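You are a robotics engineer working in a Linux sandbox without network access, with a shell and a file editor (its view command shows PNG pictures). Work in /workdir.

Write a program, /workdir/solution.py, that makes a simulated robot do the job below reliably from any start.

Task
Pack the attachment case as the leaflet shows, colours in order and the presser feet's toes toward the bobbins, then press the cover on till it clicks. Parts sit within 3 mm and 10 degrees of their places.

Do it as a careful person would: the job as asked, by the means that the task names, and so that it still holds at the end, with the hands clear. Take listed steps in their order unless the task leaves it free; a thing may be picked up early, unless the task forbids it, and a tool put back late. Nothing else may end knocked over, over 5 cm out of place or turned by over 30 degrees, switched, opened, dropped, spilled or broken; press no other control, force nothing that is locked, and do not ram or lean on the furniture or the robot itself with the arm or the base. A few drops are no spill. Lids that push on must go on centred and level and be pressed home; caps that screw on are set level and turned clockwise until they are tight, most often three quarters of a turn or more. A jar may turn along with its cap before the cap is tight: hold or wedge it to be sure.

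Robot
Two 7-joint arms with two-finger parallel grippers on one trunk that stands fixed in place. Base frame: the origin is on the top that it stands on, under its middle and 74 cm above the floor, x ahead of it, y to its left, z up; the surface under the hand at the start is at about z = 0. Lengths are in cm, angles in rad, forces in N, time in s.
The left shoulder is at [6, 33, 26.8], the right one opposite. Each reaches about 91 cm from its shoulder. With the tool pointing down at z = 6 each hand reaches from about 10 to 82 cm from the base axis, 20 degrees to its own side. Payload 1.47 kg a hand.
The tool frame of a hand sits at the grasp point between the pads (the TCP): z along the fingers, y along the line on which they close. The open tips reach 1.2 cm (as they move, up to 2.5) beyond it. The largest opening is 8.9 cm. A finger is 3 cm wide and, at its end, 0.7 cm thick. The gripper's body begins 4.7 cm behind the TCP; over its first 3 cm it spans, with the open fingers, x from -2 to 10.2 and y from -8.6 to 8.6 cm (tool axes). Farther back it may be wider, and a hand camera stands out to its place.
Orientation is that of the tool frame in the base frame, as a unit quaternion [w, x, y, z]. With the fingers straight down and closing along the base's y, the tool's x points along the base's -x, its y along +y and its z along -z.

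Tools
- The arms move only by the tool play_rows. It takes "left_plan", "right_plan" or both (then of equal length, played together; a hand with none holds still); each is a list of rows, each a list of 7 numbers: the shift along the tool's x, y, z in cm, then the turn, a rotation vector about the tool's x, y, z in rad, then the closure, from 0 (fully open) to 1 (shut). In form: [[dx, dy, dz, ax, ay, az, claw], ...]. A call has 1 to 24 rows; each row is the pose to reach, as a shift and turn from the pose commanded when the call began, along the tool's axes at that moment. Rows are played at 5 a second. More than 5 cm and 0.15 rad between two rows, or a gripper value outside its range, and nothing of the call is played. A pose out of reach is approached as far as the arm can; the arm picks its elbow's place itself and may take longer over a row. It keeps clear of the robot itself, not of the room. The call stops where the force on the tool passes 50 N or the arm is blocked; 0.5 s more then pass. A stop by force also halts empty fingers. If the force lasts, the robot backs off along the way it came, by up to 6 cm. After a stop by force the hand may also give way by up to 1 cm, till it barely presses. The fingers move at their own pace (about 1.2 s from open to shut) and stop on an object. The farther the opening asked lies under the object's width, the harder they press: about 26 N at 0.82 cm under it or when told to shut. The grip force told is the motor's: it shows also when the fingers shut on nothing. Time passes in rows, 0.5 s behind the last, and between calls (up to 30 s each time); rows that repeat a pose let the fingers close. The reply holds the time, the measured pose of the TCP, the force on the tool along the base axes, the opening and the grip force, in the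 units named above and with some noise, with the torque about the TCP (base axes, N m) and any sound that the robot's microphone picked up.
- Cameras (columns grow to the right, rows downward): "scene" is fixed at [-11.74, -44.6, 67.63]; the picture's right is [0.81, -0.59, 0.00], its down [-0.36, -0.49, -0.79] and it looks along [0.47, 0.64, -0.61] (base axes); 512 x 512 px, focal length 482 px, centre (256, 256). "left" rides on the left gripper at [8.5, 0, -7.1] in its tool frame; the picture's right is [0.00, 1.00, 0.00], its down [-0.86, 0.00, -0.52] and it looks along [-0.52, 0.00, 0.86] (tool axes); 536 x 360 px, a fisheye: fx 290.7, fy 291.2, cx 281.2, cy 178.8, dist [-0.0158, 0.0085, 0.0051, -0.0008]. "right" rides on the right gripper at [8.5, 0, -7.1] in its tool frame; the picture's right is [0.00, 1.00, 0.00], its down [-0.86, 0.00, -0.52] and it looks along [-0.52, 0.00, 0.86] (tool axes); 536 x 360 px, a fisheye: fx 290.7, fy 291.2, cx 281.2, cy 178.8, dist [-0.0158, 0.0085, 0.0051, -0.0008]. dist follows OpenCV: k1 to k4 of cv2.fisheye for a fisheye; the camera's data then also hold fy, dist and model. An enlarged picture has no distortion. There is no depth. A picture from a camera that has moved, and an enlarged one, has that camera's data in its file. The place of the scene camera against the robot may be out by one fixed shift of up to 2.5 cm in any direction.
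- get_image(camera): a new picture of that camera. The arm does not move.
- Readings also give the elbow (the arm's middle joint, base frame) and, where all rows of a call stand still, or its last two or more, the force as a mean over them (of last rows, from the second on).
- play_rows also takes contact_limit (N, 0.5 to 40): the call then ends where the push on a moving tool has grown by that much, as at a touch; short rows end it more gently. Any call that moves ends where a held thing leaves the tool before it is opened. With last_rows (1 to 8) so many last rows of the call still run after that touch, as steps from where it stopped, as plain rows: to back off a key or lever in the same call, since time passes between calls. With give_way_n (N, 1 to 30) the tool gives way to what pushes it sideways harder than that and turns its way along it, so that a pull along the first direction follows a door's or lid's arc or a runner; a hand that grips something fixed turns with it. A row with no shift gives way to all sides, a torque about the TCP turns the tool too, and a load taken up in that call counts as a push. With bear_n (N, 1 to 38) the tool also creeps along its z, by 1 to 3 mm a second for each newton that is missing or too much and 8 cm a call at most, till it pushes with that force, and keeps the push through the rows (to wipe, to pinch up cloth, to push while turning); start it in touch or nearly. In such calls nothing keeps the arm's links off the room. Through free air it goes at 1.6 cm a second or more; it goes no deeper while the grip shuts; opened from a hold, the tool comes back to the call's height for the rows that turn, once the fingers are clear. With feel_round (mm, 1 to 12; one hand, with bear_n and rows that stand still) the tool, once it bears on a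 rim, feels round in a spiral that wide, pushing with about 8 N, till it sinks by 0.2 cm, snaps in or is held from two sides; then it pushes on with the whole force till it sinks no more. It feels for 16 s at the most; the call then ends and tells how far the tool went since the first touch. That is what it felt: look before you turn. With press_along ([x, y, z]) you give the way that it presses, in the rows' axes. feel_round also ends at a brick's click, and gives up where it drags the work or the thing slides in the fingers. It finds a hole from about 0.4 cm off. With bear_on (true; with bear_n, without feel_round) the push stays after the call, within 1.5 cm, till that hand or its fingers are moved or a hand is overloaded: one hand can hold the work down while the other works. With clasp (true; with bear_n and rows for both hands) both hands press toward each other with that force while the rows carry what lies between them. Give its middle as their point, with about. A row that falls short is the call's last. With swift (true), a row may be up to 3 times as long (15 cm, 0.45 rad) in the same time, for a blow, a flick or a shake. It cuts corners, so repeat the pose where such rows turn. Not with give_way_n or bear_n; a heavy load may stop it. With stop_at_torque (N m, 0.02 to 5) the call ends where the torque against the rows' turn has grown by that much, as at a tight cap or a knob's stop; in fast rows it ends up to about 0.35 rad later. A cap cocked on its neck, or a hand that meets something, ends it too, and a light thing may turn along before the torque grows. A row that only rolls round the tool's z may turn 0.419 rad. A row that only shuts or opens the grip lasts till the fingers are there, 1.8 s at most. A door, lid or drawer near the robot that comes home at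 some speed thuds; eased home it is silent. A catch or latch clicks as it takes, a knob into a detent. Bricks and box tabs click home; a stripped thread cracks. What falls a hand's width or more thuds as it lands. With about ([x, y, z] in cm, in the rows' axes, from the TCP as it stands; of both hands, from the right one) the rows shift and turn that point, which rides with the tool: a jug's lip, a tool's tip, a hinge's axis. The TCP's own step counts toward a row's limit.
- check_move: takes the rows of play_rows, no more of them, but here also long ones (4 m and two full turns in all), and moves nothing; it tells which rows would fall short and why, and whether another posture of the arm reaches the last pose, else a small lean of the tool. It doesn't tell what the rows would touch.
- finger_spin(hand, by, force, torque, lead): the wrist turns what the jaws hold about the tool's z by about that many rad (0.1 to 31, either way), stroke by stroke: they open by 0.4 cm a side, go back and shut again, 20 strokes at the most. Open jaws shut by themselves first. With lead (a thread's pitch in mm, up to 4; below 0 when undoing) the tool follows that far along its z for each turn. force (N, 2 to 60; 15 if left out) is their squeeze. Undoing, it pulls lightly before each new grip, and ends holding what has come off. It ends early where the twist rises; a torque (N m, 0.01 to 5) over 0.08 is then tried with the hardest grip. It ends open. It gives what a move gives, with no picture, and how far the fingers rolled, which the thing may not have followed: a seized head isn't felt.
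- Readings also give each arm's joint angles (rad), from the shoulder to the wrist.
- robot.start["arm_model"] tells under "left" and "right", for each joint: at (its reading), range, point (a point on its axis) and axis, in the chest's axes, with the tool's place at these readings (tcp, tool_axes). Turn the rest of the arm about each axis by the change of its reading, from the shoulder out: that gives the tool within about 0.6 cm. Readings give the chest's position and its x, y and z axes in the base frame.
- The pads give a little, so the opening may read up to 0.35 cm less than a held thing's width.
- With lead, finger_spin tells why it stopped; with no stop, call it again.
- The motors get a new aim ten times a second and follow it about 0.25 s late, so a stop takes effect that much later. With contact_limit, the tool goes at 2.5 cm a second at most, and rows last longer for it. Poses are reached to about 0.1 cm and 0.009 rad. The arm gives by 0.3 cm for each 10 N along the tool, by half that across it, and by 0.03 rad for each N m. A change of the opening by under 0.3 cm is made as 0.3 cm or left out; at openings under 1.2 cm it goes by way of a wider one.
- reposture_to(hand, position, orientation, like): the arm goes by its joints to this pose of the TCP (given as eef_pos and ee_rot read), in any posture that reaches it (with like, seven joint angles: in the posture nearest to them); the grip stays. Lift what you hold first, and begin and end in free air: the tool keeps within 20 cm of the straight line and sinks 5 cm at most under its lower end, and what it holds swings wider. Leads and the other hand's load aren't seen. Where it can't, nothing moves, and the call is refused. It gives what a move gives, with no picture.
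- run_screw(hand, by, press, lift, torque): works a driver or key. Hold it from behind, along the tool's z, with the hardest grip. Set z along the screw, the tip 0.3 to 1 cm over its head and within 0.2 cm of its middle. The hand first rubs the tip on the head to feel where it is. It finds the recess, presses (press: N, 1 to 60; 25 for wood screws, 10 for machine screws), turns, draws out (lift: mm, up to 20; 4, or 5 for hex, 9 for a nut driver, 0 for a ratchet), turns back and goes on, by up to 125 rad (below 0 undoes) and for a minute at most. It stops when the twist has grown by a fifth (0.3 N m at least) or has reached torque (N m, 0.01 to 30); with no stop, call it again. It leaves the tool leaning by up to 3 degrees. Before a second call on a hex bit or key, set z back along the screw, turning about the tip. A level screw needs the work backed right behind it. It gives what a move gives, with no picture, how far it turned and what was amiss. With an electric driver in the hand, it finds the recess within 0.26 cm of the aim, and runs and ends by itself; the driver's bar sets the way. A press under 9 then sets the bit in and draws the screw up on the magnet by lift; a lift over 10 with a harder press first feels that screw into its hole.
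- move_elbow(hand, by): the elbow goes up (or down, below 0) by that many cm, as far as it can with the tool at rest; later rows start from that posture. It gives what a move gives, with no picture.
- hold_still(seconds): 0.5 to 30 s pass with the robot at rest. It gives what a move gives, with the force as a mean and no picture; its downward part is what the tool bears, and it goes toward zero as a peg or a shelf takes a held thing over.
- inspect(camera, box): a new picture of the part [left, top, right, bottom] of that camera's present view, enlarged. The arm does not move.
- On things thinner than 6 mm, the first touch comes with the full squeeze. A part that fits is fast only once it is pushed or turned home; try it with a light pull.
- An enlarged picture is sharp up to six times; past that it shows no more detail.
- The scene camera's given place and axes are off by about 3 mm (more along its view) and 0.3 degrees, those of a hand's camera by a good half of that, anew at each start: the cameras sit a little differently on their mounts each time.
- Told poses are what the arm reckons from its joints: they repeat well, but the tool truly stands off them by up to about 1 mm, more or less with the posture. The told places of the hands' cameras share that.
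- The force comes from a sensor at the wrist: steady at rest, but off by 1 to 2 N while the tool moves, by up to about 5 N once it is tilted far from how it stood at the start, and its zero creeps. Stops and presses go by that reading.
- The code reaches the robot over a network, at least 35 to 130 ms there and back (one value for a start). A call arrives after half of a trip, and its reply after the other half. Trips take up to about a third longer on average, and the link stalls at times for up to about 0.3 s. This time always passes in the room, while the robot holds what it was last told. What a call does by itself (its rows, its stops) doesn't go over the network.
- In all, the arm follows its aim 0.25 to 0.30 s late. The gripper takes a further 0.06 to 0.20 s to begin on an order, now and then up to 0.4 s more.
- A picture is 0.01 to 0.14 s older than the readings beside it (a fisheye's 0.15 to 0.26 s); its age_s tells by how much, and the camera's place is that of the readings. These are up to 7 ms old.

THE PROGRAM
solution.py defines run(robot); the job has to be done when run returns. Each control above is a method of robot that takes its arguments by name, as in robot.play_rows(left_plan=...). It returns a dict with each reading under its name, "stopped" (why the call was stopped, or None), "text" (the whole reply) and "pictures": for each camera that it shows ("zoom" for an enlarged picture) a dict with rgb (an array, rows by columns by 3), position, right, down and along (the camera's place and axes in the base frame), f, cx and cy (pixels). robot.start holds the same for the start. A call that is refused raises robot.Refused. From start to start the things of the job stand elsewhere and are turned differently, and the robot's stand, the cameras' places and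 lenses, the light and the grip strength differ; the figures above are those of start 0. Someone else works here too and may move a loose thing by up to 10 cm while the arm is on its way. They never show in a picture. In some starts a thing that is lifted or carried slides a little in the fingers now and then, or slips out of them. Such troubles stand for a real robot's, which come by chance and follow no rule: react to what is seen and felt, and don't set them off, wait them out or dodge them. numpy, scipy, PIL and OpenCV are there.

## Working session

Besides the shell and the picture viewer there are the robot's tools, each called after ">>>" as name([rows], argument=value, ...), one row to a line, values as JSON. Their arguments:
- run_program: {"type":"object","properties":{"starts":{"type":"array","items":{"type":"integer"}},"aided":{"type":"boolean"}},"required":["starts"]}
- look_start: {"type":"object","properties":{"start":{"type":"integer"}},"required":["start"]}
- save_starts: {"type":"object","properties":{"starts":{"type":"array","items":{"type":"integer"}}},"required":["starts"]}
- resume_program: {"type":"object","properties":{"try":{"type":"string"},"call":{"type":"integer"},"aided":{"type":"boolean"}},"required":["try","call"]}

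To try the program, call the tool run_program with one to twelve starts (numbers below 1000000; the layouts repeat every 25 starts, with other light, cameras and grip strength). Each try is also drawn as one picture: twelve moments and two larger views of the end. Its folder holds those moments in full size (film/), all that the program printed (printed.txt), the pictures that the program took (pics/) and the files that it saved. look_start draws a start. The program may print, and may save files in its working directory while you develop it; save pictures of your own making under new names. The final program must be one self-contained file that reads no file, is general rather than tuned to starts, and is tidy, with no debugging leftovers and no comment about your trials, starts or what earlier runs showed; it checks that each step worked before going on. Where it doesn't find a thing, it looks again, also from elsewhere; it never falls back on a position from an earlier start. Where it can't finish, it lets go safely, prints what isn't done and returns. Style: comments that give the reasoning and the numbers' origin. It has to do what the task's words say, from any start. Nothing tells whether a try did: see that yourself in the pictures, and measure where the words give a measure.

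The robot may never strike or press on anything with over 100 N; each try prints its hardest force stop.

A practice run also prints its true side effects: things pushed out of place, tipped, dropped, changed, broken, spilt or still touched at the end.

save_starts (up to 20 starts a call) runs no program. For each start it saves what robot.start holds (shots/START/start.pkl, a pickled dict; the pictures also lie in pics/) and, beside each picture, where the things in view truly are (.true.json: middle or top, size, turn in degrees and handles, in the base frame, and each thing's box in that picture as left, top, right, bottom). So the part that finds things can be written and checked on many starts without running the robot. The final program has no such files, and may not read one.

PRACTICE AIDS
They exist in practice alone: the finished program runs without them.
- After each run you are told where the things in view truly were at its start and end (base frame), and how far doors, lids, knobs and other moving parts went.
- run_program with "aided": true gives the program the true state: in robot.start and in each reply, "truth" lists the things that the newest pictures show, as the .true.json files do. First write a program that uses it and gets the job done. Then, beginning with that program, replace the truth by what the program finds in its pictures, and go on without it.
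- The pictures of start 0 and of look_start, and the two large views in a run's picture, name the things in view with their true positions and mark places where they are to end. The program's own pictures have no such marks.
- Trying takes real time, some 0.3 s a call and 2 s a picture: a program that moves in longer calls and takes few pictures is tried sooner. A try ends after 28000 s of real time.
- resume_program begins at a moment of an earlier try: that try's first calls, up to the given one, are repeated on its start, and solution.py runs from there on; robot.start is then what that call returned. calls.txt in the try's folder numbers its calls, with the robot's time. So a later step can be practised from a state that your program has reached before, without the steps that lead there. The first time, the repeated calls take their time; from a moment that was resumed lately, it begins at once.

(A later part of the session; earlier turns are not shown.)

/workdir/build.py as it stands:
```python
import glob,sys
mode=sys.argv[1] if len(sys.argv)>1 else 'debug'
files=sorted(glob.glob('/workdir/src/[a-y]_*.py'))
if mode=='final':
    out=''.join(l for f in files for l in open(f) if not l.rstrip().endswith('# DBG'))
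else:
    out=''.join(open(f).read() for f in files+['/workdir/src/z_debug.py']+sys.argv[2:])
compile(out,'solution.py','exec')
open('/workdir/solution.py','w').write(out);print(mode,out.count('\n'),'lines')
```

```bash
cd /workdir && cat src/g_scout.py
```

```text
# ----------------------------------------------------------------------------
# Keeping track of where everything is
# ----------------------------------------------------------------------------

SURE, LIKELY = 0.6, 0.36  # merits: wrong shapes stay under the first, and few right ones under the second
NEARBY = 72  # the job's parts lie within this of the case; the winder's own bobbins, 80 cm off and more, don't


def solve_mount(sights):
    """The mount and the case's pose that suit all (tool pose, case in the camera's frame) pairs."""
    def errors(x):
        # Spreads: the mount's as described, the table's height, and one sight's scatter.
        terms = [x[:3] / 0.4, x[3:6] / 0.004, x[8:9] / 0.05]
        for tool, seen in sights:
            off = inverse(upright(*x[6:])) @ tool @ MOUNT @ pose(x[:3], x[3:6]) @ seen
            terms += [off[:3, 3] / 0.025, turn_of(off) / 0.0025]
        return np.concatenate(terms)

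    case = sights[-1][0] @ MOUNT @ sights[-1][1]
    x = least_squares(errors, [0] * 6 + [*case[:2, 3], 0, yaw_of(case)], loss="soft_l1").x
    log("mount", len(sights), x, errors(x)[7:].reshape(-1, 6).std(0))  # DBG
    return MOUNT @ pose(x[:3], x[3:6]), upright(*x[6:])


class Scout:
    def __init__(self, arms):
        self.arms = arms
        self.parts, self.cover = job_parts(), job_cover()
        self.case = job_case(self.parts)
        self.room = Room(arms, [self.case, self.cover, *self.parts])
        self.untouched = True  # until then all parts stand as they were laid out

    def missing(self, least=SURE):
        return [thing for thing in self.room.things if thing.merit < least]

    def on_case(self, point, margin=0.0):
        return self.case.T is not None and within(*apply(inverse(self.case.T), point)[:2], 21 + 2 * margin, 14.6 + 2 * margin)

    def covered(self):
        """Whether the cover lies on the case, or may have fallen there; a cover's edge on its base lifts it by 0.5 cm."""
        if self.cover.T is not None:
            return self.cover.T[2, 3] > 0.3 and self.on_case(self.cover.place, 13)
        return self.cover.last_seen is not None and self.on_case(self.cover.last_seen, 13)

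    def seat_for(self, part, like):
        return part.aligned(self.case.T @ part.seat, like)

    def off_seat(self, part, T):
        """How far the farthest corner of a part at T is from its place."""
        return norm(apply(T, part.body.hull) - apply(self.seat_for(part, T), part.body.hull)).max()

    def screened(self, view, part, point):
        """The view, knowing what hides a part at a point. The cover hides nothing."""
        near = [t for t in (self.case, *self.parts) if t is not part and t.T is not None and t.body.distance(apply(inverse(t.T), point)) < 6]
        view.screens[1:] = [(thing.body, thing.T) for thing in near]
        return view

    # --- places to look from

    def activate(self, arm):
        """Readies an arm for close work."""
        self.room.park(self.room.other(arm))
        arm.parked = False
        if not arm.calibrated and self.case.T is not None:
            self.calibrate(arm)

    def visit(self, lookouts):
        """Goes to one after another of those (arm, pose) pairs that it can reach, and yields the arm."""
        for arm, T in lookouts:
            # The other arm is sent aside only if that would open a way.
            if self.room.posture(arm, T) is not None and (self.room.other(arm).parked or self.room.way_to(arm, T, alone=True)):
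                self.activate(arm)
                if self.room.travel(arm, T):
                    yield arm

    def by_turn(self):
        return sorted(self.arms, key=lambda arm: arm.parked)

    def around(self, point, distance):
        """Lookouts on a point from several sides: 25 degrees off the vertical or, by a wall, more aslant and farther off."""
        for (tilts, far), arm in product((((0.1, 0.5), 1), ((-0.2, 0.85), 1), ((0.1, -0.3, 0.95), 1.5)), self.by_turn()):
            for tilt, twist in product(tilts, (1.0, -1.0, 2.4, -2.4, 0, 2.85, -2.85)):
                T = arm.aimed(point, twist, tilt, far * distance)
                if self.room.in_sight(point + 0.5 * EZ, apply(T, MOUNT[:3, 3])):
                    yield arm, T

    def overview(self):
        """With a tilt of 0.3 a picture from up high spans about 1 m by 60 cm; three turns fill the circle."""
        return [(arm, hand_pose((x, arm.side * y, HIGH), yaw, 0.3)) for x, y in ((34, 23), (44, 4), (24, 8), (50, 24), (32, 46))
                for arm in self.arms[::-1] for yaw in (PI, PI / 2, -PI / 2)]

    # --- looking for what is missing

    def survey(self):
        """The first look round, with both hands up high: it finds the walls, the leaflet and the things."""
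        charts, zoomed, lookouts = [], [], self.overview()
        for arm in self.arms:
            # The first looks only turn the wrist, since the walls are not known yet: out to its own side, then back.
            if self.room.travel(arm, hand_pose((*arm.T[:2, 3], HIGH), arm.side * PI / 2), TALL + 3):
                self.room.widen(Chart(arm.look()))
            log("walls", arm.name, self.room.low, self.room.high)  # DBG
            if self.room.travel(arm, hand_pose((*arm.T[:2, 3], HIGH), PI, 0.2), TALL + 3):
                charts.append(self.take_in(arm, zoomed))
        while True:
            # Four looks at the least, and one from each side, show what is behind tall things.
            unseen = {-1, 1} - {np.sign(chart.view.eye[1]) for chart in charts if abs(chart.view.eye[1]) > 18}
            wanting = len(charts) < 4 or (len(charts) < 8 and (unseen or not self.room.leaflet))
            if not wanting and not self.missing(SURE if len(charts) < 7 else LIKELY):
                break
            lookouts.sort(key=lambda lookout: lookout[0].side not in unseen or abs(lookout[1][1, 3]) < 20)
            reached = next((i for i, (arm, T) in enumerate(lookouts) if self.room.travel(arm, T, TALL + 3)), None)
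            if reached is None:
                break
            charts.append(self.take_in(lookouts.pop(reached)[0], zoomed))
            if 4 <= len(charts) <= 8 and self.case.T is not None:
                # It stands by the case. Walls are as pale as paper, and the winder has a leaflet too.
                points = charts[0].points
                score, T = spot_leaflet(charts, (self.room.within_walls(points) > 0) & (norm(points - self.case.place) < 45))
                self.room.leaflet = [(leaflet_body(), T)] if score > 0.65 else []
                log("leaflet", score, T[:2, 3], np.degrees(yaw_of(T)))  # DBG
        for thing in self.missing(LIKELY):
            thing.lose()
        log("survey", len(charts), self.room.low, self.room.high, *["\n   %s %.2f %s" % (t.name, t.merit, None if t.T is None else (t.T[:3, 3].round(2), round(np.degrees(yaw_of(t.T))))) for t in self.room.things])  # DBG
        for thing in self.room.things:
            thing.merit = float(thing.T is not None)
        # Seen from above at a slant, a known thing hides up to 7 cm of table round it.
        self.room.bare |= heights_of(self.room.fixed() + self.room.loose(), 7) > 0
        self.room.mark_clutter()
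        self.untouched = False

    def search(self, thing):
        """Looks for a thing round where it was last, then everywhere; returns whether it was found."""
        if thing is self.cover and self.covered() and self.study_cover():
            return True
        if thing in self.parts and thing.last_seen is not None and self.on_case(thing.last_seen):
            # A part that fills its own pocket doesn't stand out as a stray.
            views = self.close_looks(thing, apply(self.case.T @ thing.seat, thing.middle))
            score, T = self.by_seat(thing, views) if views else (0, None)
            if score:
                self.note(thing, T)
                return True
        near = [] if thing.last_seen is None else self.around(thing.last_seen * (1, 1, 0), 30)
        rest = [lookout for arm in self.by_turn() for lookout in self.overview() if lookout[0] is arm]
        zoomed = []
        for lookouts, most in ((near, 4), (rest, None)):
            for arm in islice(self.visit(lookouts), most):
                self.look_round(arm, zoomed)
                if thing.T is not None:
                    return True
        return False

    def look_round(self, arm, zoomed):
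        """Takes in a picture, and has a close look at each part that turned up in it."""
        self.take_in(arm, zoomed)
        self.room.mark_clutter()
        for part in self.missing():
            if part.T is not None:
                self.study(part)

    def take_in(self, arm, zoomed):
        """Finds what is missing in one picture, with an enlarged one of each find; returns its chart."""
        tag("survey")  # DBG
        view = arm.look()
        table, chart = Chart(view), Chart(view, 0.8)
        self.room.take_in(table)
        for part in self.parts:
            if part.T is not None and not self.untouched and not part.packed and chart.empty_at(part.place):
                log("gone", part.name)  # DBG
                part.lose()
        specks = self.look_at_case(arm, view)
        self.look_at_cover(arm, view)
        known = [thing for thing in self.room.things if thing not in self.missing()]
        specks = chart.specks([(thing.body, thing.T) for thing in known]) + specks
        for speck in specks if self.case.T is not None else ():
            wanted = [part for part in self.missing() if part in self.parts]
            if (wanted and norm(speck - self.case.place) < NEARBY and self.room.in_sight(speck, view.eye)
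                    and sum(norm(speck - point) < 2.5 for point in zoomed) < 3):
                zoomed.append(speck)
                self.identify(arm, speck, wanted)
        return table

    def identify(self, arm, speck, wanted):
        """Tells which part a speck is. Parts that are known to be elsewhere compete too: they look much alike."""
        tag(("speck", speck))  # DBG
        view = self.screened(arm.zoom(speck, 4.5), None, speck) if not self.untouched else arm.zoom(speck, 4.5)
        floor = FOAM_TOP * self.on_case(speck)
        near = norm(np.indices(view.image.shape[1::-1]).T - view.pixels(speck)) < 1.5 * view.scale_at(speck)
        # Of two parts with one name, the one that is less sure gets the find.
        kinds = {part.name: part for part in sorted(self.parts, key=lambda p: p.merit, reverse=True)}.values()
        kinds = [part for part in kinds if hued(view, part.hue)[near].mean() > 0.06]
        finds = [(*locate(part, view, upright(*speck[:2], floor), 2.0), part) for part in kinds]
        if not self.untouched:
            finds += [(*tumbled(part, [view], speck, floor), part) for part in kinds if part in wanted]
        log("speck", speck, *["%s %.2f" % (f[2].name, f[0]) for f in finds])  # DBG
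        score, T, part = max(finds, key=first, default=(0, None, None))
        if part not in wanted:
            return
        # Any grey corner fits bare metal fairly well, so a weak fit counts only for a colour or where it is expected.
        expected = self.untouched or part.hue is not None or (part.last_seen is not None and norm(speck - part.last_seen) < 20)
        if score < (LIKELY / 2 if expected else SURE - 0.05):
            return
        rivals = [p for p in self.parts if p.T is not None and norm(p.place - apply(T, part.middle)) < (2 if self.untouched else 0.8)]
        if score > max(p.merit for p in [part, *rivals]):
            for rival in rivals:
                rival.lose()
            # Once parts may have tumbled, one picture from afar is not enough to be sure.
            part.T, part.merit = T, score if self.untouched else score * SURE

    def study(self, part):
        """Two close looks from different sides tell how a part lies, and whether that is in its seat."""
        near, rough, floor = part.place, part.T, FOAM_TOP * self.on_case(part.place)
        tag(("study", part.name, part.T))  # DBG
        views = self.close_looks(part, near)
        # With no lookout in reach, the find from afar has to do.
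        score, T = tumbled(part, views, near, floor, [rough]) if views else (part.merit / SURE, rough)
        part.lose()
        if floor and views:
            score, T = max((score, T), self.by_seat(part, views), key=first)
        if views and score < 0.7:
            # With so many more poses to choose from, some fit better by chance; hence the handicap.
            propped = tumbled(part, views, near, floor, propped=True)
            score, T = propped if propped[0] > score + 0.08 else (score, T)
        if part.on_peg and T[2, 2] < 0:
            T = turned(T, apply(T, part.middle), PI * T[:3, 0])
        log("study", part.name, len(views), "%.2f" % score, "at", apply(T, part.middle), "lean %.2f" % lean_of(T), "lowest %.2f" % part.shape.lowest(T))  # DBG
        if score > (0.45 if len(views) > 1 else SURE):
            self.note(part, T)

    def close_looks(self, part, point):
        return [self.screened(arm.zoom(point, 4), part, point) for arm in islice(self.visit(self.around(point, 21)), 2)]

    def note(self, part, T):
        """Takes a fitted pose for true. The table's height is known better than a fit tells it."""
        points = apply(T, part.body.skin(0.4))
        borne = any(distances(body, points).min() < 0.5 for body in self.room.fixed() + self.room.loose([part]))
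        if abs(part.shape.lowest(T)) < (0.25 if borne else 0.7):
            level = upright(*apply(T, part.middle)[:2], part.middle[2], yaw_of(T)) @ pose(-part.middle)
            T = level if lean_of(T) < 0.12 else shifted(T, -part.shape.lowest(T) * EZ)
        part.packed = self.is_seated(part, T)
        part.T, part.merit = self.case.T @ part.seat if part.packed else T, 1.0

    def is_seated(self, part, T):
        # The task allows 3 mm; on the rim, a corner is 3.5 mm up.
        return self.case.T is not None and self.off_seat(part, T) < 0.27

    def by_seat(self, part, views):
        """Merit and pose of a part that is in its seat or rides on its rim; the merit is 0 unless that is sure."""
        seat = self.case.T @ part.seat
        # The freer fit has to be clearly better.
        fits = [(0.08, fit(part.shape, seat, views, (0.06, 0.06, 0.02, 0.005, 0.005, 0.03), 0.1)),
                (0, fit(part.shape, seat, views, (0.2, 0.2, 0.2, 0.1, 0.1, 0.15), 0.2))]
        score, T = max(((bonus + joint_merit(part, T, views), T) for bonus, T in fits), key=first)
        log("in seat", part.name, views[0].n, "%.2f %.2f" % (score, self.off_seat(part, T)))  # DBG
        return score * (score > SURE), T

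    def in_seat(self, part, view):
        """Whether one picture shows a part in its seat; if so, it counts as packed."""
        score, T = self.by_seat(part, [self.screened(view, part, part.place)])
        if score and self.is_seated(part, T):
            self.note(part, T)
            return True
        return False

    def see_again(self, arm, part):
        """A close look just before the grip: the part's exact pose, or None if it is not there."""
        if part is self.cover:
            return self.fit_cover(arm, part.T)
        tag(("pick", part.name, part.T))  # DBG
        view = self.screened(arm.zoom(part.place, 4), part, part.place)
        score, T = locate(part, view, part.T, 1.5)
        log("pick fit", view.n, "%.2f" % score, (T - part.T)[:3, 3], round(wrap(yaw_of(T) - yaw_of(part.T)), 2))  # DBG
        # A part that was told from afar may be one of its like; on the case it has had a close look already.
        doubtful = score < 0.7 and part.standing and not self.on_case(part.place)
        rivals = [p for p in self.parts if doubtful and p.hue == part.hue and p.name != part.name]
        if score < 0.4 or any(locate(rival, view, part.T, 1.5)[0] > score + 0.1 for rival in rivals):
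            return None
        return part.aligned(T, part.T) if part.standing else T

    # --- the case and the cover

    def set_case(self, T):
        self.case.T, self.case.merit = T, 1.0
        for thing in self.room.things:
            if thing.packed:
                thing.T = T @ thing.seat

    def fit_case(self, view, rough, least=0.4, exact=False):
        """Whether a picture shows the case within about 1 cm of rough; if so, its pose is taken from it.

        For exact work its height and tilt are free to take up the errors of arm and camera, and packed parts,
        which have play, don't count. Else they do: from afar or through the cover, a full case's outline is faint.
        """
        if exact:
            view.screens += [(part.body, rough @ part.seat) for part in self.parts if part.packed]
        level = upright(*rough[:2, 3], 0, yaw_of(rough))
        score, T = refine(case_shape(self.parts, not exact), level, view, 0.06, not exact)
        log("case fit", view.n, "%.2f" % score, T[:3, 3], turn_of(T @ pose(turn=PI / 2 * EZ)))  # DBG
        if score > least:
            self.set_case(T)
        return score > least

    def find_case(self, arm, view):
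        """Whether the case shows anywhere in a whole picture."""
        score, rough = spot_case(view, self.parts)
        log("spot case", score, rough[:2, 3])  # DBG
        # With parts in their seats its two ends look alike from afar.
        return score > 0.3 and any(self.fit_case(arm.zoom(rough[:3, 3], 14), T, 0.55, exact=self.untouched)
                                   for T in (rough, rough @ pose(turn=PI * EZ)))

    def look_at_case(self, arm, view):
        """Makes sure of the case's place if it is in the picture; returns where strays lie on it."""
        if self.case.T is None:
            self.find_case(arm, view)
        if self.case.T is None or self.untouched or self.covered():
            return []
        if view.sees(apply(self.case.T, self.case.body.hull)).mean() < 0.95:
            return []
        tag("case")  # DBG
        close = arm.zoom(self.case.place, 13)
        if self.fit_case(close, self.case.T):
            return strays(close, self.case.T, self.parts)
        if not self.find_case(arm, view):
            self.case.lose()
        return []

    def fit_cover(self, arm, rough):
        """The cover's exact pose if it is within about 1 cm of rough, else None."""
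        tag("cover")  # DBG
        score, T = refine(self.cover.shape, rough, arm.zoom(apply(rough, 5 * EZ), 14), 0.12)
        log("cover fit", "%.2f" % score, T[:3, 3], turn_of(T))  # DBG
        return T if score > 0.5 else None

    def look_at_cover(self, arm, view):
        """Finds the cover if it stands on the table; from afar its height is less sure than the table's."""
        if self.cover.T is None:
            score, rough = spot_cover(view)
            T = self.fit_cover(arm, rough) if score > 0.5 else None
            if T is not None:
                self.cover.T, self.cover.merit = upright(*T[:2, 3], 0, yaw_of(T)), 1.0

    def study_cover(self):
        """Whether two looks show how the cover lies round where it was last."""
        near = self.cover.last_seen * (1, 1, 0) + 7 * EZ
        tag(("study cover", near))  # DBG
        views = [arm.zoom(near, 17) for arm in islice(self.visit(self.around(near, 30)), 2)]
        score, T = fallen_cover(self.cover, views, near) if len(views) == 2 else (0, None)
        log("study cover", [v.n for v in views], "%.2f" % score, T is not None and (T[:3, 3], T[:3, 2], yaw_of(T)))  # DBG
        if score > 0.5:
            self.cover.T, self.cover.merit = T, 1.0
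        return score > 0.5

    def calibrate(self, arm):
        """Finds how the camera sits on its mount: seen from all round, the case must stay in one place."""
        tag("cal")  # DBG
        sights, way = [], -np.sign(arm.twist(arm.T))
        for twist, tilt, distance in ((-2.2, 0.5, 26), (-1.1, 0.1, 22), (0, 0.5, 20), (1.1, 0.1, 28), (2.2, 0.4, 23)):
            # A case that is far off or very near is in reach only with another tilt.
            poses = (arm.aimed(self.case.place, way * twist, t, distance) for t in (tilt, -0.15, 0.9))
            if any(self.room.posture(arm, T) is not None and self.room.travel(arm, T) for T in poses):
                view = arm.zoom(self.case.place, 13)
                if not self.fit_case(view, self.case.T, exact=True):
                    self.case.lose()
                    raise Mishap("the case is not where it was")
                sights.append((arm.T, inverse(view.camera) @ self.case.T))
        arm.calibrated = True
        if len(sights) >= 2:
            arm.mount, T = solve_mount(sights)
            self.set_case(T)

    def review(self):
        """Makes sure that all parts are still in their seats; one that two looks don't show there is studied."""
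        doubtful = list(self.parts)
        tag("review")  # DBG
        for arm in islice(self.visit(self.around(self.case.place, 23)), 2):
            view = arm.zoom(self.case.place, 13)
            if not self.fit_case(view, self.case.T):
                self.case.lose()
                raise Mishap("the case is not where it was")
            doubtful = [part for part in doubtful if not self.in_seat(part, view)]
            if not doubtful:
                break
        for part in doubtful:
            self.study(part)
```

```bash
cd /workdir && cat src/h_plan.py
```

```text
# ----------------------------------------------------------------------------
# Choosing an arm, a grip and a way
# ----------------------------------------------------------------------------

SPARES = (1.4, 0.7)  # by how much the jaws are wider than a part when they take it; the second in tight places
LOOSE = 0.6  # and when they let go of it in its seat
HOVER = 4.5  # the hand looks from this far back before it takes something
TILTS = (-0.5, 0.95)  # beyond these the camera, or the wrist, comes within 2 cm of the fingertips' level
LOW = 2.0  # things are carried this high over the table: clear of the case, yet with little to fall

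# tool: the tool's pose in the part's frame. put: the hand's tilt when it sets the part down.
Grip = namedtuple("Grip", "cost tool width put spare", defaults=SPARES[:1])
Plan = namedtuple("Plan", "arm part grip goal")


def own_grips(part, tilts=(0,)):
    """The grips on a part's own holds, each in a list of its own. Into its seat it goes with an upright one."""
    for (rank, (direction, width)), tilt in product(enumerate(part.holds), tilts):
        # A finger's end is taken for a square of 3 cm whose lowest corner is at the pinch's height.
        middle = part.pinch + 1.5 * (np.cos(tilt) + abs(np.sin(tilt))) * EZ
        for yaw in np.arange(12) * PI / 6 if direction is None else (direction - PI / 2, direction + PI / 2):
            tool = hand_pose(middle, yaw, tilt) @ pose((-part.shown, 0, 1.5 - tip_reach(width)))
            yield [Grip(3 * rank + 8 * abs(tilt), tool, width, tilt)]


def closing_lines(part):
    """The directions, square to a part's faces and not far from level, in which the jaws can close on it."""
    x, y, z = part.T[:3, :3].T
    if not part.round:
        lines = [x, y, z]
    elif abs(z[2]) > 0.95:
        lines = [np.cos(angle) * x + np.sin(angle) * y for angle in np.arange(6) * PI / 6]
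    else:
        lines = [unit(np.cross(z, EZ)), z]
    # Of three square directions, one is always within 0.62 rad of level.
    return [sign * line for line in lines if abs(line[2]) < np.sin(0.62) for sign in (1, -1)]


def pinched(points):
    """Width, middle and a cost for how poorly the jaws would hold; None if they wouldn't.

    The points are a part's, in the tool's axes from between the fingertips.
    """
    inside = np.minimum(1.5 - abs(points[:, 0]), -points[:, 2])
    swept, held = points[inside > -0.1], points[inside > 0.15]
    if not len(held):
        return None
    # The widest place has to lie well within the pads and on both sides alike, or the part is squeezed out.
    low, high = swept[:, 1].min(), swept[:, 1].max()
    sides = [{*map(tuple, np.rint(held[abs(held[:, 1] - y) < 0.04, ::2] / 0.25))} for y in (low, high)]
    patch = np.array([*sides[0] & sides[1]]) * 0.25
    if len(patch) < 3 or not 0.7 < high - low < OPEN - SPARES[0]:
        return None
    # The fingertips are rounded, and ride off what is less than about 5 mm between them.
    return high - low, (low + high) / 2, 12 / len(patch) + 30 * max(0.5 + patch[:, 1].min(), 0)


def table_grips(part):
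    """Grips with which a part, however it lies, can be set down elsewhere and as near upright as may be.

    For each way of turning the hand they come as a list. The wrist tips the part about the
    line on which the jaws close; from near upright it then drops onto its base by itself.
    """
    skin = apply(part.T, part.body.skin(0.12))
    heights = {part.body.lowest(part.T) + z for z in (0.2, 0.5, 0.8, 1.2)}
    fingers = gripper_shape(2.0)
    for line, tilt in product(closing_lines(part), (0, 0.45, 0.9, TILTS[0])):
        R = upright(0, 0, 0, np.arctan2(-line[0], line[1])) @ pose(turn=np.arcsin(line[2]) * EX) @ pose(turn=(PI + tilt) * EY)
        ups = [sign * R[:3, :3].T @ part.T[:3, 2] for sign in ((1, -1) if part.on_peg else (1,))]
        puts = [np.clip(np.arctan2(up[0], -up[2]), *TILTS) for up in ups]
        askew, put = min((np.arccos(np.clip(up @ (np.sin(t), 0, -np.cos(t)), -1, 1)), t) for up, t in zip(ups, puts))
        corner = fingers.lowest(R @ pose((0, 0, -tip_reach(2.0))))
        grips = []
        for height, aside in product(heights, np.arange(-2, 2.1, 0.5)):
            tips = shifted(R, part.place * (1, 1, 0) + aside * unit(np.cross(line, EZ)) + (height - corner) * EZ)
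            if patch := pinched(apply(inverse(tips), skin)):
                width, middle, weak = patch
                tool = inverse(part.T) @ tips @ pose((0, middle, -tip_reach(width)))
                grip = Grip(0, tool, width, put)
                fall = part.body.lowest(put_down(part, grip, np.zeros(3), 0))
                if gripper_shape(width + SPARES[0]).lowest(part.T @ tool) > 0.1:
                    cost = weak + 8 * askew + 2 * abs(tilt) + 8 * abs(line[2]) + 3 * fall + 0.3 * abs(aside)
                    grips.append(grip._replace(cost=cost))
        yield grips


def put_down(part, grip, place, yaw):
    """The part's pose over a place when it, or a fingertip, just touches the table."""
    tool = hand_pose((0, 0, 0), yaw, grip.put)
    T = tool @ inverse(grip.tool)
    lowest = min(part.body.lowest(T), gripper_shape(grip.width).lowest(tool))
    return shifted(T, place - apply(T, part.middle) * (1, 1, 0) - lowest * EZ)


def load_points(part, grip):
    """Points on the hand and what it holds, in the tool frame."""
    return np.vstack([hand_points(round(grip.width, 1), 1.0), apply(inverse(grip.tool), part.body.skin(0.8))])


def lifted(tool):
    """Where a carry starts and ends: 1.2 cm up, and farther back if the hand leans to get under something."""
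    return shifted(backed(tool, 3 * (PI - lean_of(tool))), 1.2 * EZ)


class Planner:
    def __init__(self, scout):
        self.scout, self.room = scout, scout.room

    def crowding(self, tool, gap, but):
        """A cost for little room round the hand on its way in; infinite under 1.2 mm."""
        points = hand_points(round(gap, 1), 0.4)
        free = self.room.clearances(np.vstack([apply(backed(tool, cm), points) for cm in (0, HOVER / 2, HOVER)]), but)
        return np.inf if free.min() < 0.12 else 6 * (np.maximum(1.2 - free, 0) ** 2).sum()

    @staticmethod
    def strain(arm, tool):
        """A cost for a wrist near its stop and an arm near its limits, 17 and 71 cm from shoulder to wrist."""
        twist, reach = abs(arm.twist(tool)), norm(apply(tool, -24.7 * EZ) - arm.shoulder)
        if twist > 2.9 or not 17 < reach < 71:
            return np.inf
        return 4 * max(twist - 2, 0) ** 2 + 0.3 * max(26 - reach, reach - 60, 0)

    def takes(self, part, grip_lists, beside):
        """(cost, arm, grip, joint angles) for the best grip of each list that there is room for, the best first."""
        takes = []
        for grips in grip_lists:
            best = Grip(np.inf, None, 0, 0)
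            for grip in sorted((g._replace(cost=g.cost + 3 * i, spare=spare) for g in grips for i, spare in enumerate(SPARES)), key=first):
                if grip.cost < best.cost:
                    cost = grip.cost + self.crowding(part.T @ grip.tool, grip.width + grip.spare, [part, *beside])
                    best = min(best, grip._replace(cost=cost), key=first)
            for arm in self.room.arms if best.cost < np.inf else ():
                take = part.T @ best.tool
                # A grip that has failed at this place is tried again only after the others.
                failures = sum(norm((T - take)[:3, 3]) < 2 and norm(turn_of(inverse(T) @ take)) < 0.4 for T in part.failed)
                cost = best.cost + self.strain(arm, take) + 0.3 * abs(arm.twist(take) - arm.twist(arm.T)) + 2 * arm.parked + 5 * failures
                if cost < np.inf and (joints := self.room.posture(arm, take)) is not None:
                    takes.append((cost, arm, best, joints))
        return sorted(takes, key=first)

    def gives(self, arm, part, grip, goals):
        """(cost, plan) for each of the (cost, goal) pairs at which the arm can let go."""
        for cost, goal in goals:
            give = goal @ grip.tool
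            cost += self.strain(arm, give) + 0.5 * abs(arm.twist(give) - arm.twist(part.T @ grip.tool))
            if cost < np.inf and self.room.posture(arm, give) is not None:
                cost += self.crowding(give, grip.width + LOOSE, [part, self.scout.case])
                if cost < np.inf:
                    yield cost, Plan(arm, part, grip, goal)

    def seats(self, part):
        """The (cost, goal) pairs of a part's seat: all turns in which it looks the same."""
        return [(0, self.scout.case.T @ part.seat @ pose(turn=turn * EZ)) for turn in np.arange(0, 6.2, part.alike or PI / 2)]

    def free_places(self, arm, part):
        """Three places on bare table, with the most room round them, from which some arm can bring the part home."""
        def space(taken):
            return CELL * cv2.distanceTransform((~taken).astype(np.uint8), cv2.DIST_L2, 5)

        def reaches(some_arm, points):
            # Between these distances from the shoulder the hand can tilt either way.
            return abs(norm(points[..., :2] - some_arm.shoulder[:2]) - 44) < 13

        points, heights = cell_points(0), heights_of(self.room.fixed() + self.room.loose([part]), 0)
        room = np.minimum(space((heights > 0) | ~self.room.bare) - norm(part.body.bounds[1][:2]), 7)
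        # The hand needs more room by tall things than by parts.
        room = np.minimum(room, np.minimum(space(heights > CLEAR), self.room.within_walls(points)) - 9)
        over_seat = apply(self.scout.case.T @ part.seat, part.pinch + 2 * EZ)
        packers = [a for a in self.room.arms if self.room.posture(a, a.over(over_seat, 0, 0)) is not None]
        worth = room - 0.05 * norm(points - part.place) - 8 * ~np.any([reaches(a, points) for a in packers], 0)
        # If it has to be moved again, its earlier places were no good.
        worth -= 4 * sum(norm(points - stop) < 8 for stop in part.stops)
        worth[~reaches(arm, points) | (points[..., 0] < 18) | (room < 1)] = -np.inf
        places = []
        while len(places) < 3 and worth.max() > -np.inf:
            places.append(points[np.unravel_index(worth.argmax(), CELLS)])
            worth[norm(points - places[-1]) < 5] = -np.inf
        return places

    @staticmethod
    def table_goals(arm, part, grip, places):
        return [(rank, put_down(part, grip, place, arm.bearing(pose(place)) + PI + twist))
                for rank, place in enumerate(places) for twist in (0, 1.0, -1.0, 2.0, -2.0)]

    def over(self, plan):
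        """Where the carry ends: a seat is looked at from above what is packed round it."""
        give = plan.goal @ plan.grip.tool
        if not self.scout.on_case(plan.goal[:3, 3]):
            return lifted(give)
        return shifted(give, (5.5 if plan.part is self.scout.cover else 3.0) * EZ)

    def carry(self, plan, take, joints, alone=False):
        """The rows from the take to over the goal, if the arm can also go down there; else None."""
        arm, part, grip, goal = plan
        rows = between(take, lifted(take), 0.7)
        joints = self.room.rollout(arm, joints, rows, alone)
        if joints is None:
            return None
        way = self.room.route(arm, rows[-1], joints, self.over(plan), load_points(part, grip), LOW, [part], alone)
        if way is None or self.room.rollout(arm, way[1], between(way[0][-1], goal @ grip.tool, 3), alone) is None:
            return None
        return rows + way[0]

    def approach(self, plan, joints):
        """The rows to where the hand looks before it takes the part, if all the plan holds and the robot agrees."""
        arm, part, grip, goal = plan
        # The other arm is sent aside only for a plan that could work.
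        if not self.room.other(arm).parked and not self.carry(plan, part.T @ grip.tool, joints, alone=True):
            return None
        self.scout.activate(arm)
        take, points = part.T @ grip.tool, hand_points(round(grip.width + grip.spare, 1), 1.0)
        onward = self.carry(plan, take, joints)
        if onward is None:
            return None
        self.room.rise(arm)
        arm.raise_elbow()
        way = self.room.route(arm, arm.T, arm.joints, backed(take, HOVER), points, CLEAR, [part])
        return way[0] if way and arm.would_follow(way[0], [take], onward, [goal @ grip.tool]) else None

    def choose(self, options):
        """The best of the (cost, plan, joint angles) that holds up, with the rows to its start; or None."""
        failed = []
        for cost, plan, joints in sorted(options, key=first):
            # What failed twice with an arm and a grip is likely their fault.
            if len(failed) < 20 and sum(arm is plan.arm and grip is plan.grip for arm, grip in failed) < 2:
                way = self.approach(plan, joints)
                log("option", plan.arm.name, plan.part.name, "cost %.1f" % cost, "w %.2f" % plan.grip.width, plan.grip.spare, "lean %.2f put %.2f" % (PI - lean_of(plan.part.T @ plan.grip.tool), plan.grip.put), "twists %.2f %.2f" % (plan.arm.twist(plan.part.T @ plan.grip.tool), plan.arm.twist(plan.goal @ plan.grip.tool)), "goal", plan.goal[:3, 3].round(1), way and len(way))  # DBG
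                if way:
                    return plan, way
                failed.append((plan.arm, plan.grip))
        return None

    def to_seat(self, part):
        takes = self.takes(part, own_grips(part), ()) if part.standing else []
        return self.choose([(cost + more, plan, joints) for cost, arm, grip, joints in takes
                            for more, plan in self.gives(arm, part, grip, self.seats(part))])

    def to_table(self, part):
        places = {arm: self.free_places(arm, part) for arm in self.room.arms}
        # The cover can only be taken by its handle. Within 23 cm of a shoulder the hand has to lean for that.
        grips = own_grips(part, (0, 0.3, -0.3, 0.6, TILTS[0], 0.85)) if part is self.scout.cover else table_grips(part)
        takes = self.takes(part, grips, ())
        return self.choose([(cost + more, plan, joints) for cost, arm, grip, joints in takes[:12]
                            for more, plan in self.gives(arm, part, grip, self.table_goals(arm, part, grip, places[arm]))])

    def in_the_way(self, part):
        """The neighbours without which the part could be taken, the nearest first."""
        if part is self.scout.cover:
            return []
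        near = [p for p in self.scout.parts if p is not part and p.T is not None and norm(p.place - part.place) < 7]
        grips = list(table_grips(part))
        return [p for p in sorted(near, key=lambda p: norm(p.place - part.place)) if self.takes(part, grips, [p])] or near
```

```bash
cd /workdir && cat src/i_job.py src/z_debug.py
```

```text
# ----------------------------------------------------------------------------
# The job
# ----------------------------------------------------------------------------

SQUEEZE = 0.8  # asked under a part's width, this gives the full 26 N
PATIENCE = 12  # steps for one thing; one that lands upside down after a slip takes about six


class Job:
    def __init__(self, robot):
        self.arms = [Arm(robot, name) for name in ("left", "right")]
        _ST["arms"] = self.arms  # DBG
        self.scout = Scout(self.arms)
        self.room, self.planner = self.scout.room, Planner(self.scout)
        self.parts, self.cover, self.case = self.scout.parts, self.scout.cover, self.scout.case
        self.load = None  # the plan whose part is in the hand
        self.blocked = None  # the part for which a neighbour was taken away; it has to go first
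        self.reviewed = False

    def begin(self):
        tag("start")  # DBG
        for arm in self.arms:
            self.room.take_in(Chart(arm.view(arm.robot.start["pictures"][arm.name])))
            arm.go(shifted(arm.T, (HIGH - arm.T[2, 3]) * EZ), 4.5)
        self.scout.survey()

    def work(self):
        """Takes step after step, each chosen from what is known by then."""
        while (thing := self.next_thing()) is not None:
            thing.steps += 1
            try:
                self.step(thing)
            except Mishap as trouble:
                print(f"{thing.name}: {trouble}")
                log("MISHAP", thing.name, trouble)  # DBG
                self.recover(thing)

    def next_thing(self):
        due = sorted((part for part in self.parts if not part.packed), key=lambda part: part is not self.blocked)
        due = due or [self.cover]
        if self.case.T is None:
            due = [self.case]
        return next((thing for thing in due if not thing.packed and thing.steps < PATIENCE), None)

    def step(self, thing):
        log("==", thing.name, thing.T is not None and thing.place.round(2))  # DBG
        if thing.T is None:
            self.look_for(thing)
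        elif thing is self.cover and self.scout.covered():
            self.shift_cover()
        elif thing is self.cover and not self.reviewed:
            self.scout.review()
            self.reviewed = all(part.packed for part in self.parts)
        elif choice := self.planner.to_seat(thing):
            self.move(choice, self.seat)
        else:
            # No one grip does it: it lies on its side, in a tight place, or out of the packing arm's reach.
            self.move(self.planner.to_table(thing) or self.make_room(thing), self.set_down)

    def look_for(self, thing):
        if not self.scout.search(thing):
            # It may have been taken for another part, so those are looked for afresh; three rounds are enough.
            for part in self.parts:
                if not part.packed and part.hue == thing.hue:
                    part.lose()
            thing.steps += PATIENCE // 3
            print(f"{thing.name}: it was not found")

    def shift_cover(self):
        """A cover that fell into its seat only needs pressing; else it is taken off, and the parts are checked anew."""
        choice = self.planner.to_table(self.cover) or self.make_room(self.cover)
        # With one side on the foam a corner is 0.57 cm up.
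        if self.scout.off_seat(self.cover, self.cover.T) > 0.45:
            self.move(choice, self.set_down)
        elif plan := self.pick(*choice):
            self.cover.packed = self.press(plan.arm)
            if not self.cover.packed:
                raise Mishap("it does not click home")
            self.release(plan, LOOSE, 3.5)

    def make_room(self, part):
        for neighbour in self.planner.in_the_way(part):
            if choice := self.planner.to_table(neighbour):
                # It may lean on the neighbour, so it is looked at afresh.
                self.blocked = part
                part.lose()
                return choice
        part.lose()
        raise Mishap("no arm can take it where it lies")

    def recover(self, thing):
        """Empties the hand, and looks whether things round the thing are still as they were."""
        self.reviewed = False
        for arm in self.arms:
            # One that found no way round the case tries again; more may be known of the room by now.
            arm.calibrated &= arm.mount is not MOUNT
        try:
            if self.load:
                self.put_away(self.load)
            if thing.T is not None:
                for arm in islice(self.scout.visit(self.scout.around(thing.place * (1, 1, 0), 30)), 1):
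                    self.scout.look_round(arm, [])
        except Mishap as trouble:
            print(f"{thing.name}: {trouble}")
            log("MISHAP in recovery", thing.name, trouble)  # DBG

    # --- taking, carrying and setting down

    def move(self, choice, let_go):
        plan = self.pick(*choice)
        if plan:
            self.bring(plan)
            let_go(plan)

    def pick(self, plan, way):
        """Takes hold of the part; returns the plan with the grip as it came out, or None to plan anew."""
        arm, part, grip, _ = plan
        arm.asked = min(grip.width + grip.spare, OPEN)
        arm.sweep(way)
        arm.raise_elbow()
        before, T = part.T, self.scout.see_again(arm, part)
        if T is None:
            part.lose()
            raise Mishap("it is not where it was")
        part.T, take = T, T @ grip.tool
        if norm(turn_of(inverse(before) @ T)) > 0.35 or self.planner.crowding(take, arm.asked, [part]) == np.inf:
            log("replan")  # DBG
            return None
        part.failed.append(take)
        arm.go(backed(take, HOVER - 1))
        if arm.feel(take, 0.5, 5):
            arm.go(backed(take, HOVER))
            raise Mishap("the fingers met something on their way down")
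        arm.set_gap(grip.width - SQUEEZE)
        log("gripped", arm.gap, (inverse(take) @ arm.T)[:3, 3], arm.force)  # DBG
        # The pads give, so the opening reads about 1 mm under the width.
        if abs(arm.gap + 0.1 - grip.width) > 0.4:
            self.release(plan, grip.spare, HOVER)
            part.lose()
            raise Mishap("the jaws did not close on it as they should")
        part.failed.pop()
        part.packed = False
        self.reviewed &= part is self.cover
        # The jaws have drawn it to their middle, and square if they close on flat sides.
        tool = grip.tool @ pose((inverse(take) @ arm.T)[:3, 3] * (1, 0, 1))
        self.load = plan._replace(grip=grip._replace(tool=tool))
        return self.load

    def loaded(self, move, *arguments):
        """Makes a move, and goes on only if the jaws are still held apart by their load."""
        arm, part, grip, _ = self.load
        try:
            return move(*arguments)
        finally:
            part.T = arm.T @ inverse(grip.tool)
            if arm.gap < grip.width - 0.6 or "left the tool" in (arm.stopped or ""):
                log("DROP", part.name, part.place, arm.gap)  # DBG
                self.load = None
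                part.lose()
                arm.set_gap(grip.width + LOOSE)
                raise Mishap("it slipped out of the fingers")

    def bring(self, plan):
        way = self.planner.carry(plan, plan.arm.T, plan.arm.joints)
        if way is None:
            plan.part.failed.append(plan.arm.T)
            raise Mishap("no way was found to carry it")
        log("carry", len(way), "top %.1f" % (max(T[2, 3] for T in way) - plan.arm.T[2, 3]))  # DBG
        self.loaded(plan.arm.sweep, way)

    def release(self, plan, spare, back):
        self.load = None
        plan.arm.set_gap(plan.grip.width + spare)
        plan.arm.go(backed(plan.arm.T, back), 1.2)

    def set_down(self, plan):
        arm, part, grip, goal = plan
        self.loaded(arm.feel, shifted(goal @ grip.tool, -0.3 * EZ), 0.2, 3)
        log("set down", (part.T - goal)[:3, 3], "lean %.2f" % lean_of(part.T), "fall %.2f" % part.body.lowest(part.T))  # DBG
        part.stops.append(part.place)
        if part.standing and abs(part.body.lowest(part.T)) < 0.3:
            part.T = upright(*part.T[:2, 3], 0, yaw_of(part.T))
        else:
            part.lose()
        self.release(plan, SPARES[0], HOVER)

    def put_away(self, plan):
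        """Sets the load down on a free place or, if there is no way to one, on what is under it."""
        arm, part, grip, _ = plan
        places = self.planner.free_places(arm, part) if self.case.T is not None else []
        for _, away in sorted(self.planner.gives(arm, part, grip, self.planner.table_goals(arm, part, grip, places)), key=first):
            if way := self.planner.carry(away, arm.T, arm.joints):
                self.loaded(arm.sweep, way)
                self.set_down(away)
                break
        else:
            self.loaded(arm.feel, shifted(arm.T, -part.body.lowest(part.T) * EZ), 0.3, 3)
            self.release(plan, LOOSE, HOVER)
        # It may have sat otherwise in the fingers than was thought.
        part.lose()

    # --- into the seat

    def seat(self, plan):
        arm, part, grip, goal = plan
        on_case = inverse(self.case.T) @ self.scout.seat_for(part, goal)
        # How far above its seat a thing meets the peg's tip, the pocket's rim or, for the cover, the foam's edge.
        rim = (PEG_TOP if part.on_peg else FOAM_TOP) - part.seat[2, 3]
        nudge = 0.15 if part is self.cover else POCKET_PLAY
        # The arm's scatter alone lands it on the rim now and then; only later tries assume that the look is off.
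        for x, y in ((0, 0), (0, 0), (-1, 0), (1, 0), (0, -1), (0, 1)):
            held = self.look_at_seat(plan._replace(goal=self.case.T @ on_case))
            target = self.case.T @ on_case @ inverse(held) @ pose((x * nudge, y * nudge, 0))
            if part is self.cover:
                # It is put in line while its rim is still above the oil bottle's tip.
                self.loaded(arm.go, shifted(target, 4.8 * EZ))
            self.loaded(arm.go, shifted(target, (rim + 0.3) * EZ))
            self.loaded(arm.feel, shifted(target, -0.4 * EZ), 0.1, 2.5)
            short = arm.T[2, 3] - target[2, 3]
            log("probe", part.name, "short %.2f" % short, "side", (arm.T - target)[:2, 3], arm.force)  # DBG
            # On a rim it stops 3.5 mm short or more. The cover rests on its catch, 2 mm short.
            if short < 0.3 and self.press(arm) if part is self.cover else short < 0.17:
                break
            self.loaded(arm.go, self.planner.over(plan._replace(goal=self.case.T @ on_case)), 1.0)
        else:
            raise Mishap("it does not go into its seat")
        part.T = self.case.T @ on_case
        self.release(plan, LOOSE, 3.5)
        if part is self.cover:
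            part.packed = True
            return
        tag(("after", part.name, part.T))  # DBG
        if not self.scout.in_seat(part, arm.zoom(part.place, 3.5)):
            self.scout.study(part)

    def look_at_seat(self, plan):
        """Finds the case, and the load's pose in the tool frame, from one stand: so the arm's errors cancel."""
        arm, part, grip, goal = plan
        tag(("seat", part.name, inverse(grip.tool)))  # DBG
        view = arm.zoom(goal[:3, 3], 14 if part is self.cover else 8)
        view.screens.append((part.shape, part.T))
        if not self.scout.fit_case(view, self.case.T, 0.45, exact=part is not self.cover):
            self.loaded(arm.go, shifted(arm.T, 12 * EZ))
            if not self.scout.find_case(arm, arm.look()):
                self.case.lose()
            raise Mishap("the case is not where it was")
        tag(("held", part.name, inverse(grip.tool)))  # DBG
        if part is not self.cover:
            view = arm.zoom(part.place, 3)
        del view.screens[1:]
        pads = arm.T @ pose((0, 0, tip_reach(grip.width) - 0.6))
        spin = 0.1 if part.round and part.alike else 0.004
        # As gripped it can only be off along the pads; slid in them it is lower, and may be tipped. One
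        # picture tells the two apart only by the size, so the second has to fit clearly better.
        fits = [(0.03, fit(part.shape, shifted(part.T, pads[:3, 0] * x), [view], (0.15, 0.08, 0.01, 0.004, 0.006, spin), 0.08, pads))
                for x in (0, -0.12, 0.12)]
        fits += [(0, fit(part.shape, shifted(part.T, -z * EZ), [view], (0.012, 0.08, 0.4, 0.004, 0.15, spin), 0.1, pads))
                 for z in (0, 0.2, 0.45)]
        score, T = max(((bonus + support(part.shape, T, view), T) for bonus, T in fits), key=first)
        D = inverse(pads) @ T @ inverse(part.T) @ pads  # DBG
        log("held fit", view.n, "%.2f" % score, D[:3, 3], turn_of(D))  # DBG
        if score < 0.5 or lean_of(T) > 0.15:
            raise Mishap("it has turned in the fingers")
        return inverse(arm.T) @ T

    def press(self, arm):
        """Whether the cover is fast after pressing; with the 7 N that the arm's lag adds, the second try passes 45 N."""
        arm.heard = ""
        for newtons in (28, 40):
            # The arm gives by up to 0.5 cm for each 10 N, and the fingers slide until their tips bear on the top.
            arm.feel(shifted(arm.T, -2.8 * EZ), 0.15, newtons)
            log("press", newtons, arm.T[:3, 3], arm.force, arm.heard, arm.stopped)  # DBG
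            if "snap" in arm.heard or "click" in arm.heard:
                return True
        # One that was home already doesn't click. A light pull tells: the cover weighs 1 N, with the full case 7 N.
        arm.go(shifted(arm.T, 0.6 * EZ), 0.2)
        fast = arm.force[2] < -4
        log("pull", arm.force)  # DBG
        arm.feel(shifted(arm.T, -1.0 * EZ), 0.1, 2.5)
        return fast

    def finish(self):
        """Lets go of what is held, and takes both hands up and aside."""
        for arm in self.arms:
            try:
                if self.load:
                    self.put_away(self.load)
                self.room.rise(arm)
                self.room.park(arm)
            except Mishap as trouble:
                print(f"{arm.name} arm: {trouble}")


def run(robot):
    job = Job(robot)
    try:
        job.begin()
        job.work()
    except Mishap as trouble:
        print("Given up:", trouble)
    job.finish()
    undone = [part.name for part in job.parts if not part.packed] + ["cover"] * (not job.cover.packed)
    print("Not done: " + ", ".join(undone) if undone else "All parts are packed, and the cover has clicked home.")


import pickle as _pk
_LF = open("log.txt", "w"); _PF = open("z.pkl", "wb"); _ST = {"tag": "", "n": 0, "arms": []}
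np.set_printoptions(suppress=True, linewidth=200, precision=3)
def log(*a):
    print("%6.1f" % max([x.time for x in _ST["arms"]] + [0]), *a, file=_LF, flush=True)
def tag(t): _ST["tag"] = t
def keep(arm, view):
    p = {k: v for k, v in view.data.items() if k != "rgb"}
    p.update(png=cv2.imencode(".png", view.data["rgb"])[1], tag=_ST["tag"], T=arm.T, mount=arm.mount, gap=arm.gap, arm=arm.name, q=arm.joints, n=_ST["n"], time=arm.time)
    view.n = _ST["n"]; _ST["n"] += 1
    _pk.dump(p, _PF); _PF.flush()
```

```bash
cd /workdir && python build.py debug && sed -n 150,200p sim.py && (timeout 500 python sim.py 0 0 12 14 2>&1 | tail -8)
```

```text
debug 2450 lines
    Scout.calibrate=cal
    Job.look_at_seat=lambda job,plan: inverse(plan.grip.tool)
def trial(n,seed,slip,at=None,moves=0):
    LOG.clear(); sim=Sim(n,np.random.default_rng(seed),slip,at,moves); patch(sim); t=time.process_time()
    lib.print=_log
    job=Job(sim); lib._ST['arms']=[]
    try: job.begin(); job.work(); job.finish()
    except BaseException: _log(traceback.format_exc()); print(traceback.format_exc()[-600:])
    bad=[t.name for t,u in zip(job.room.things[1:],sim.things[1:]) if not(t.packed and job.scout.seated(t,u.T))]
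    open('v/sim_%d_%d%s.txt'%(n,seed,'' if at is None else '_%d_%d'%tuple(at)),'w').write('\n'.join(LOG))
    opts=[l for l in LOG if l.startswith('option')]
    print(n,seed,at or '','BAD '+str(bad) if bad else 'ok','t %d cpu %d'%(sim.t,time.process_time()-t),'steps',sum(t.steps for t in job.room.things),'max',max(t.steps for t in job.room.things),'drops',sim.drops,'puts',sum(l.startswith('set down') for l in LOG),'failopt',sum(l.endswith('None') for l in opts),'parks',sum(l.startswith('parked') for l in LOG),'j3 %.1f'%sim.maxj3,'top',max(float(l.split()[-1]) for l in LOG if l.startswith('carry')),'mis',sum(l.startswith('MISHAP') for l in LOG),set(sim.hits) or '',flush=True)
if __name__=='__main__':
    slip=float(sys.argv[1]); seed=int(sys.argv[2])
    for n in sys.argv[3:]: trial(int(n),seed,slip,moves=float(os.environ.get('MOVES',0)))
12 0  ok t 311 cpu 12 steps 16 max 3 drops 0 puts 1 failopt 0 parks 4 j3 0.8 top 7.1 mis 0 
14 0  ok t 320 cpu 13 steps 16 max 2 drops 0 puts 1 failopt 0 parks 5 j3 0.7 top 7.3 mis 0 
```

```bash
cd /workdir && head -c 300 solution.py && wc -l solution.py && (nohup sh -c 'for s in 11 12 13; do MOVES=0.15 python sim.py 0.3 $s 0 3 6 9 12 13 14 16 21 22 23 24; done' > v/simbatch1.txt 2>&1 &) ; sleep 1; echo started
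```

```text
from collections import namedtuple
from functools import cached_property, lru_cache
from itertools import islice, product

import cv2
import numpy as np
from scipy.ndimage import gaussian_filter1d, maximum_filter1d
from scipy.optimize import least_squares
from scipy.spatial import ConvexHull
from sc2450 solution.py
started
```

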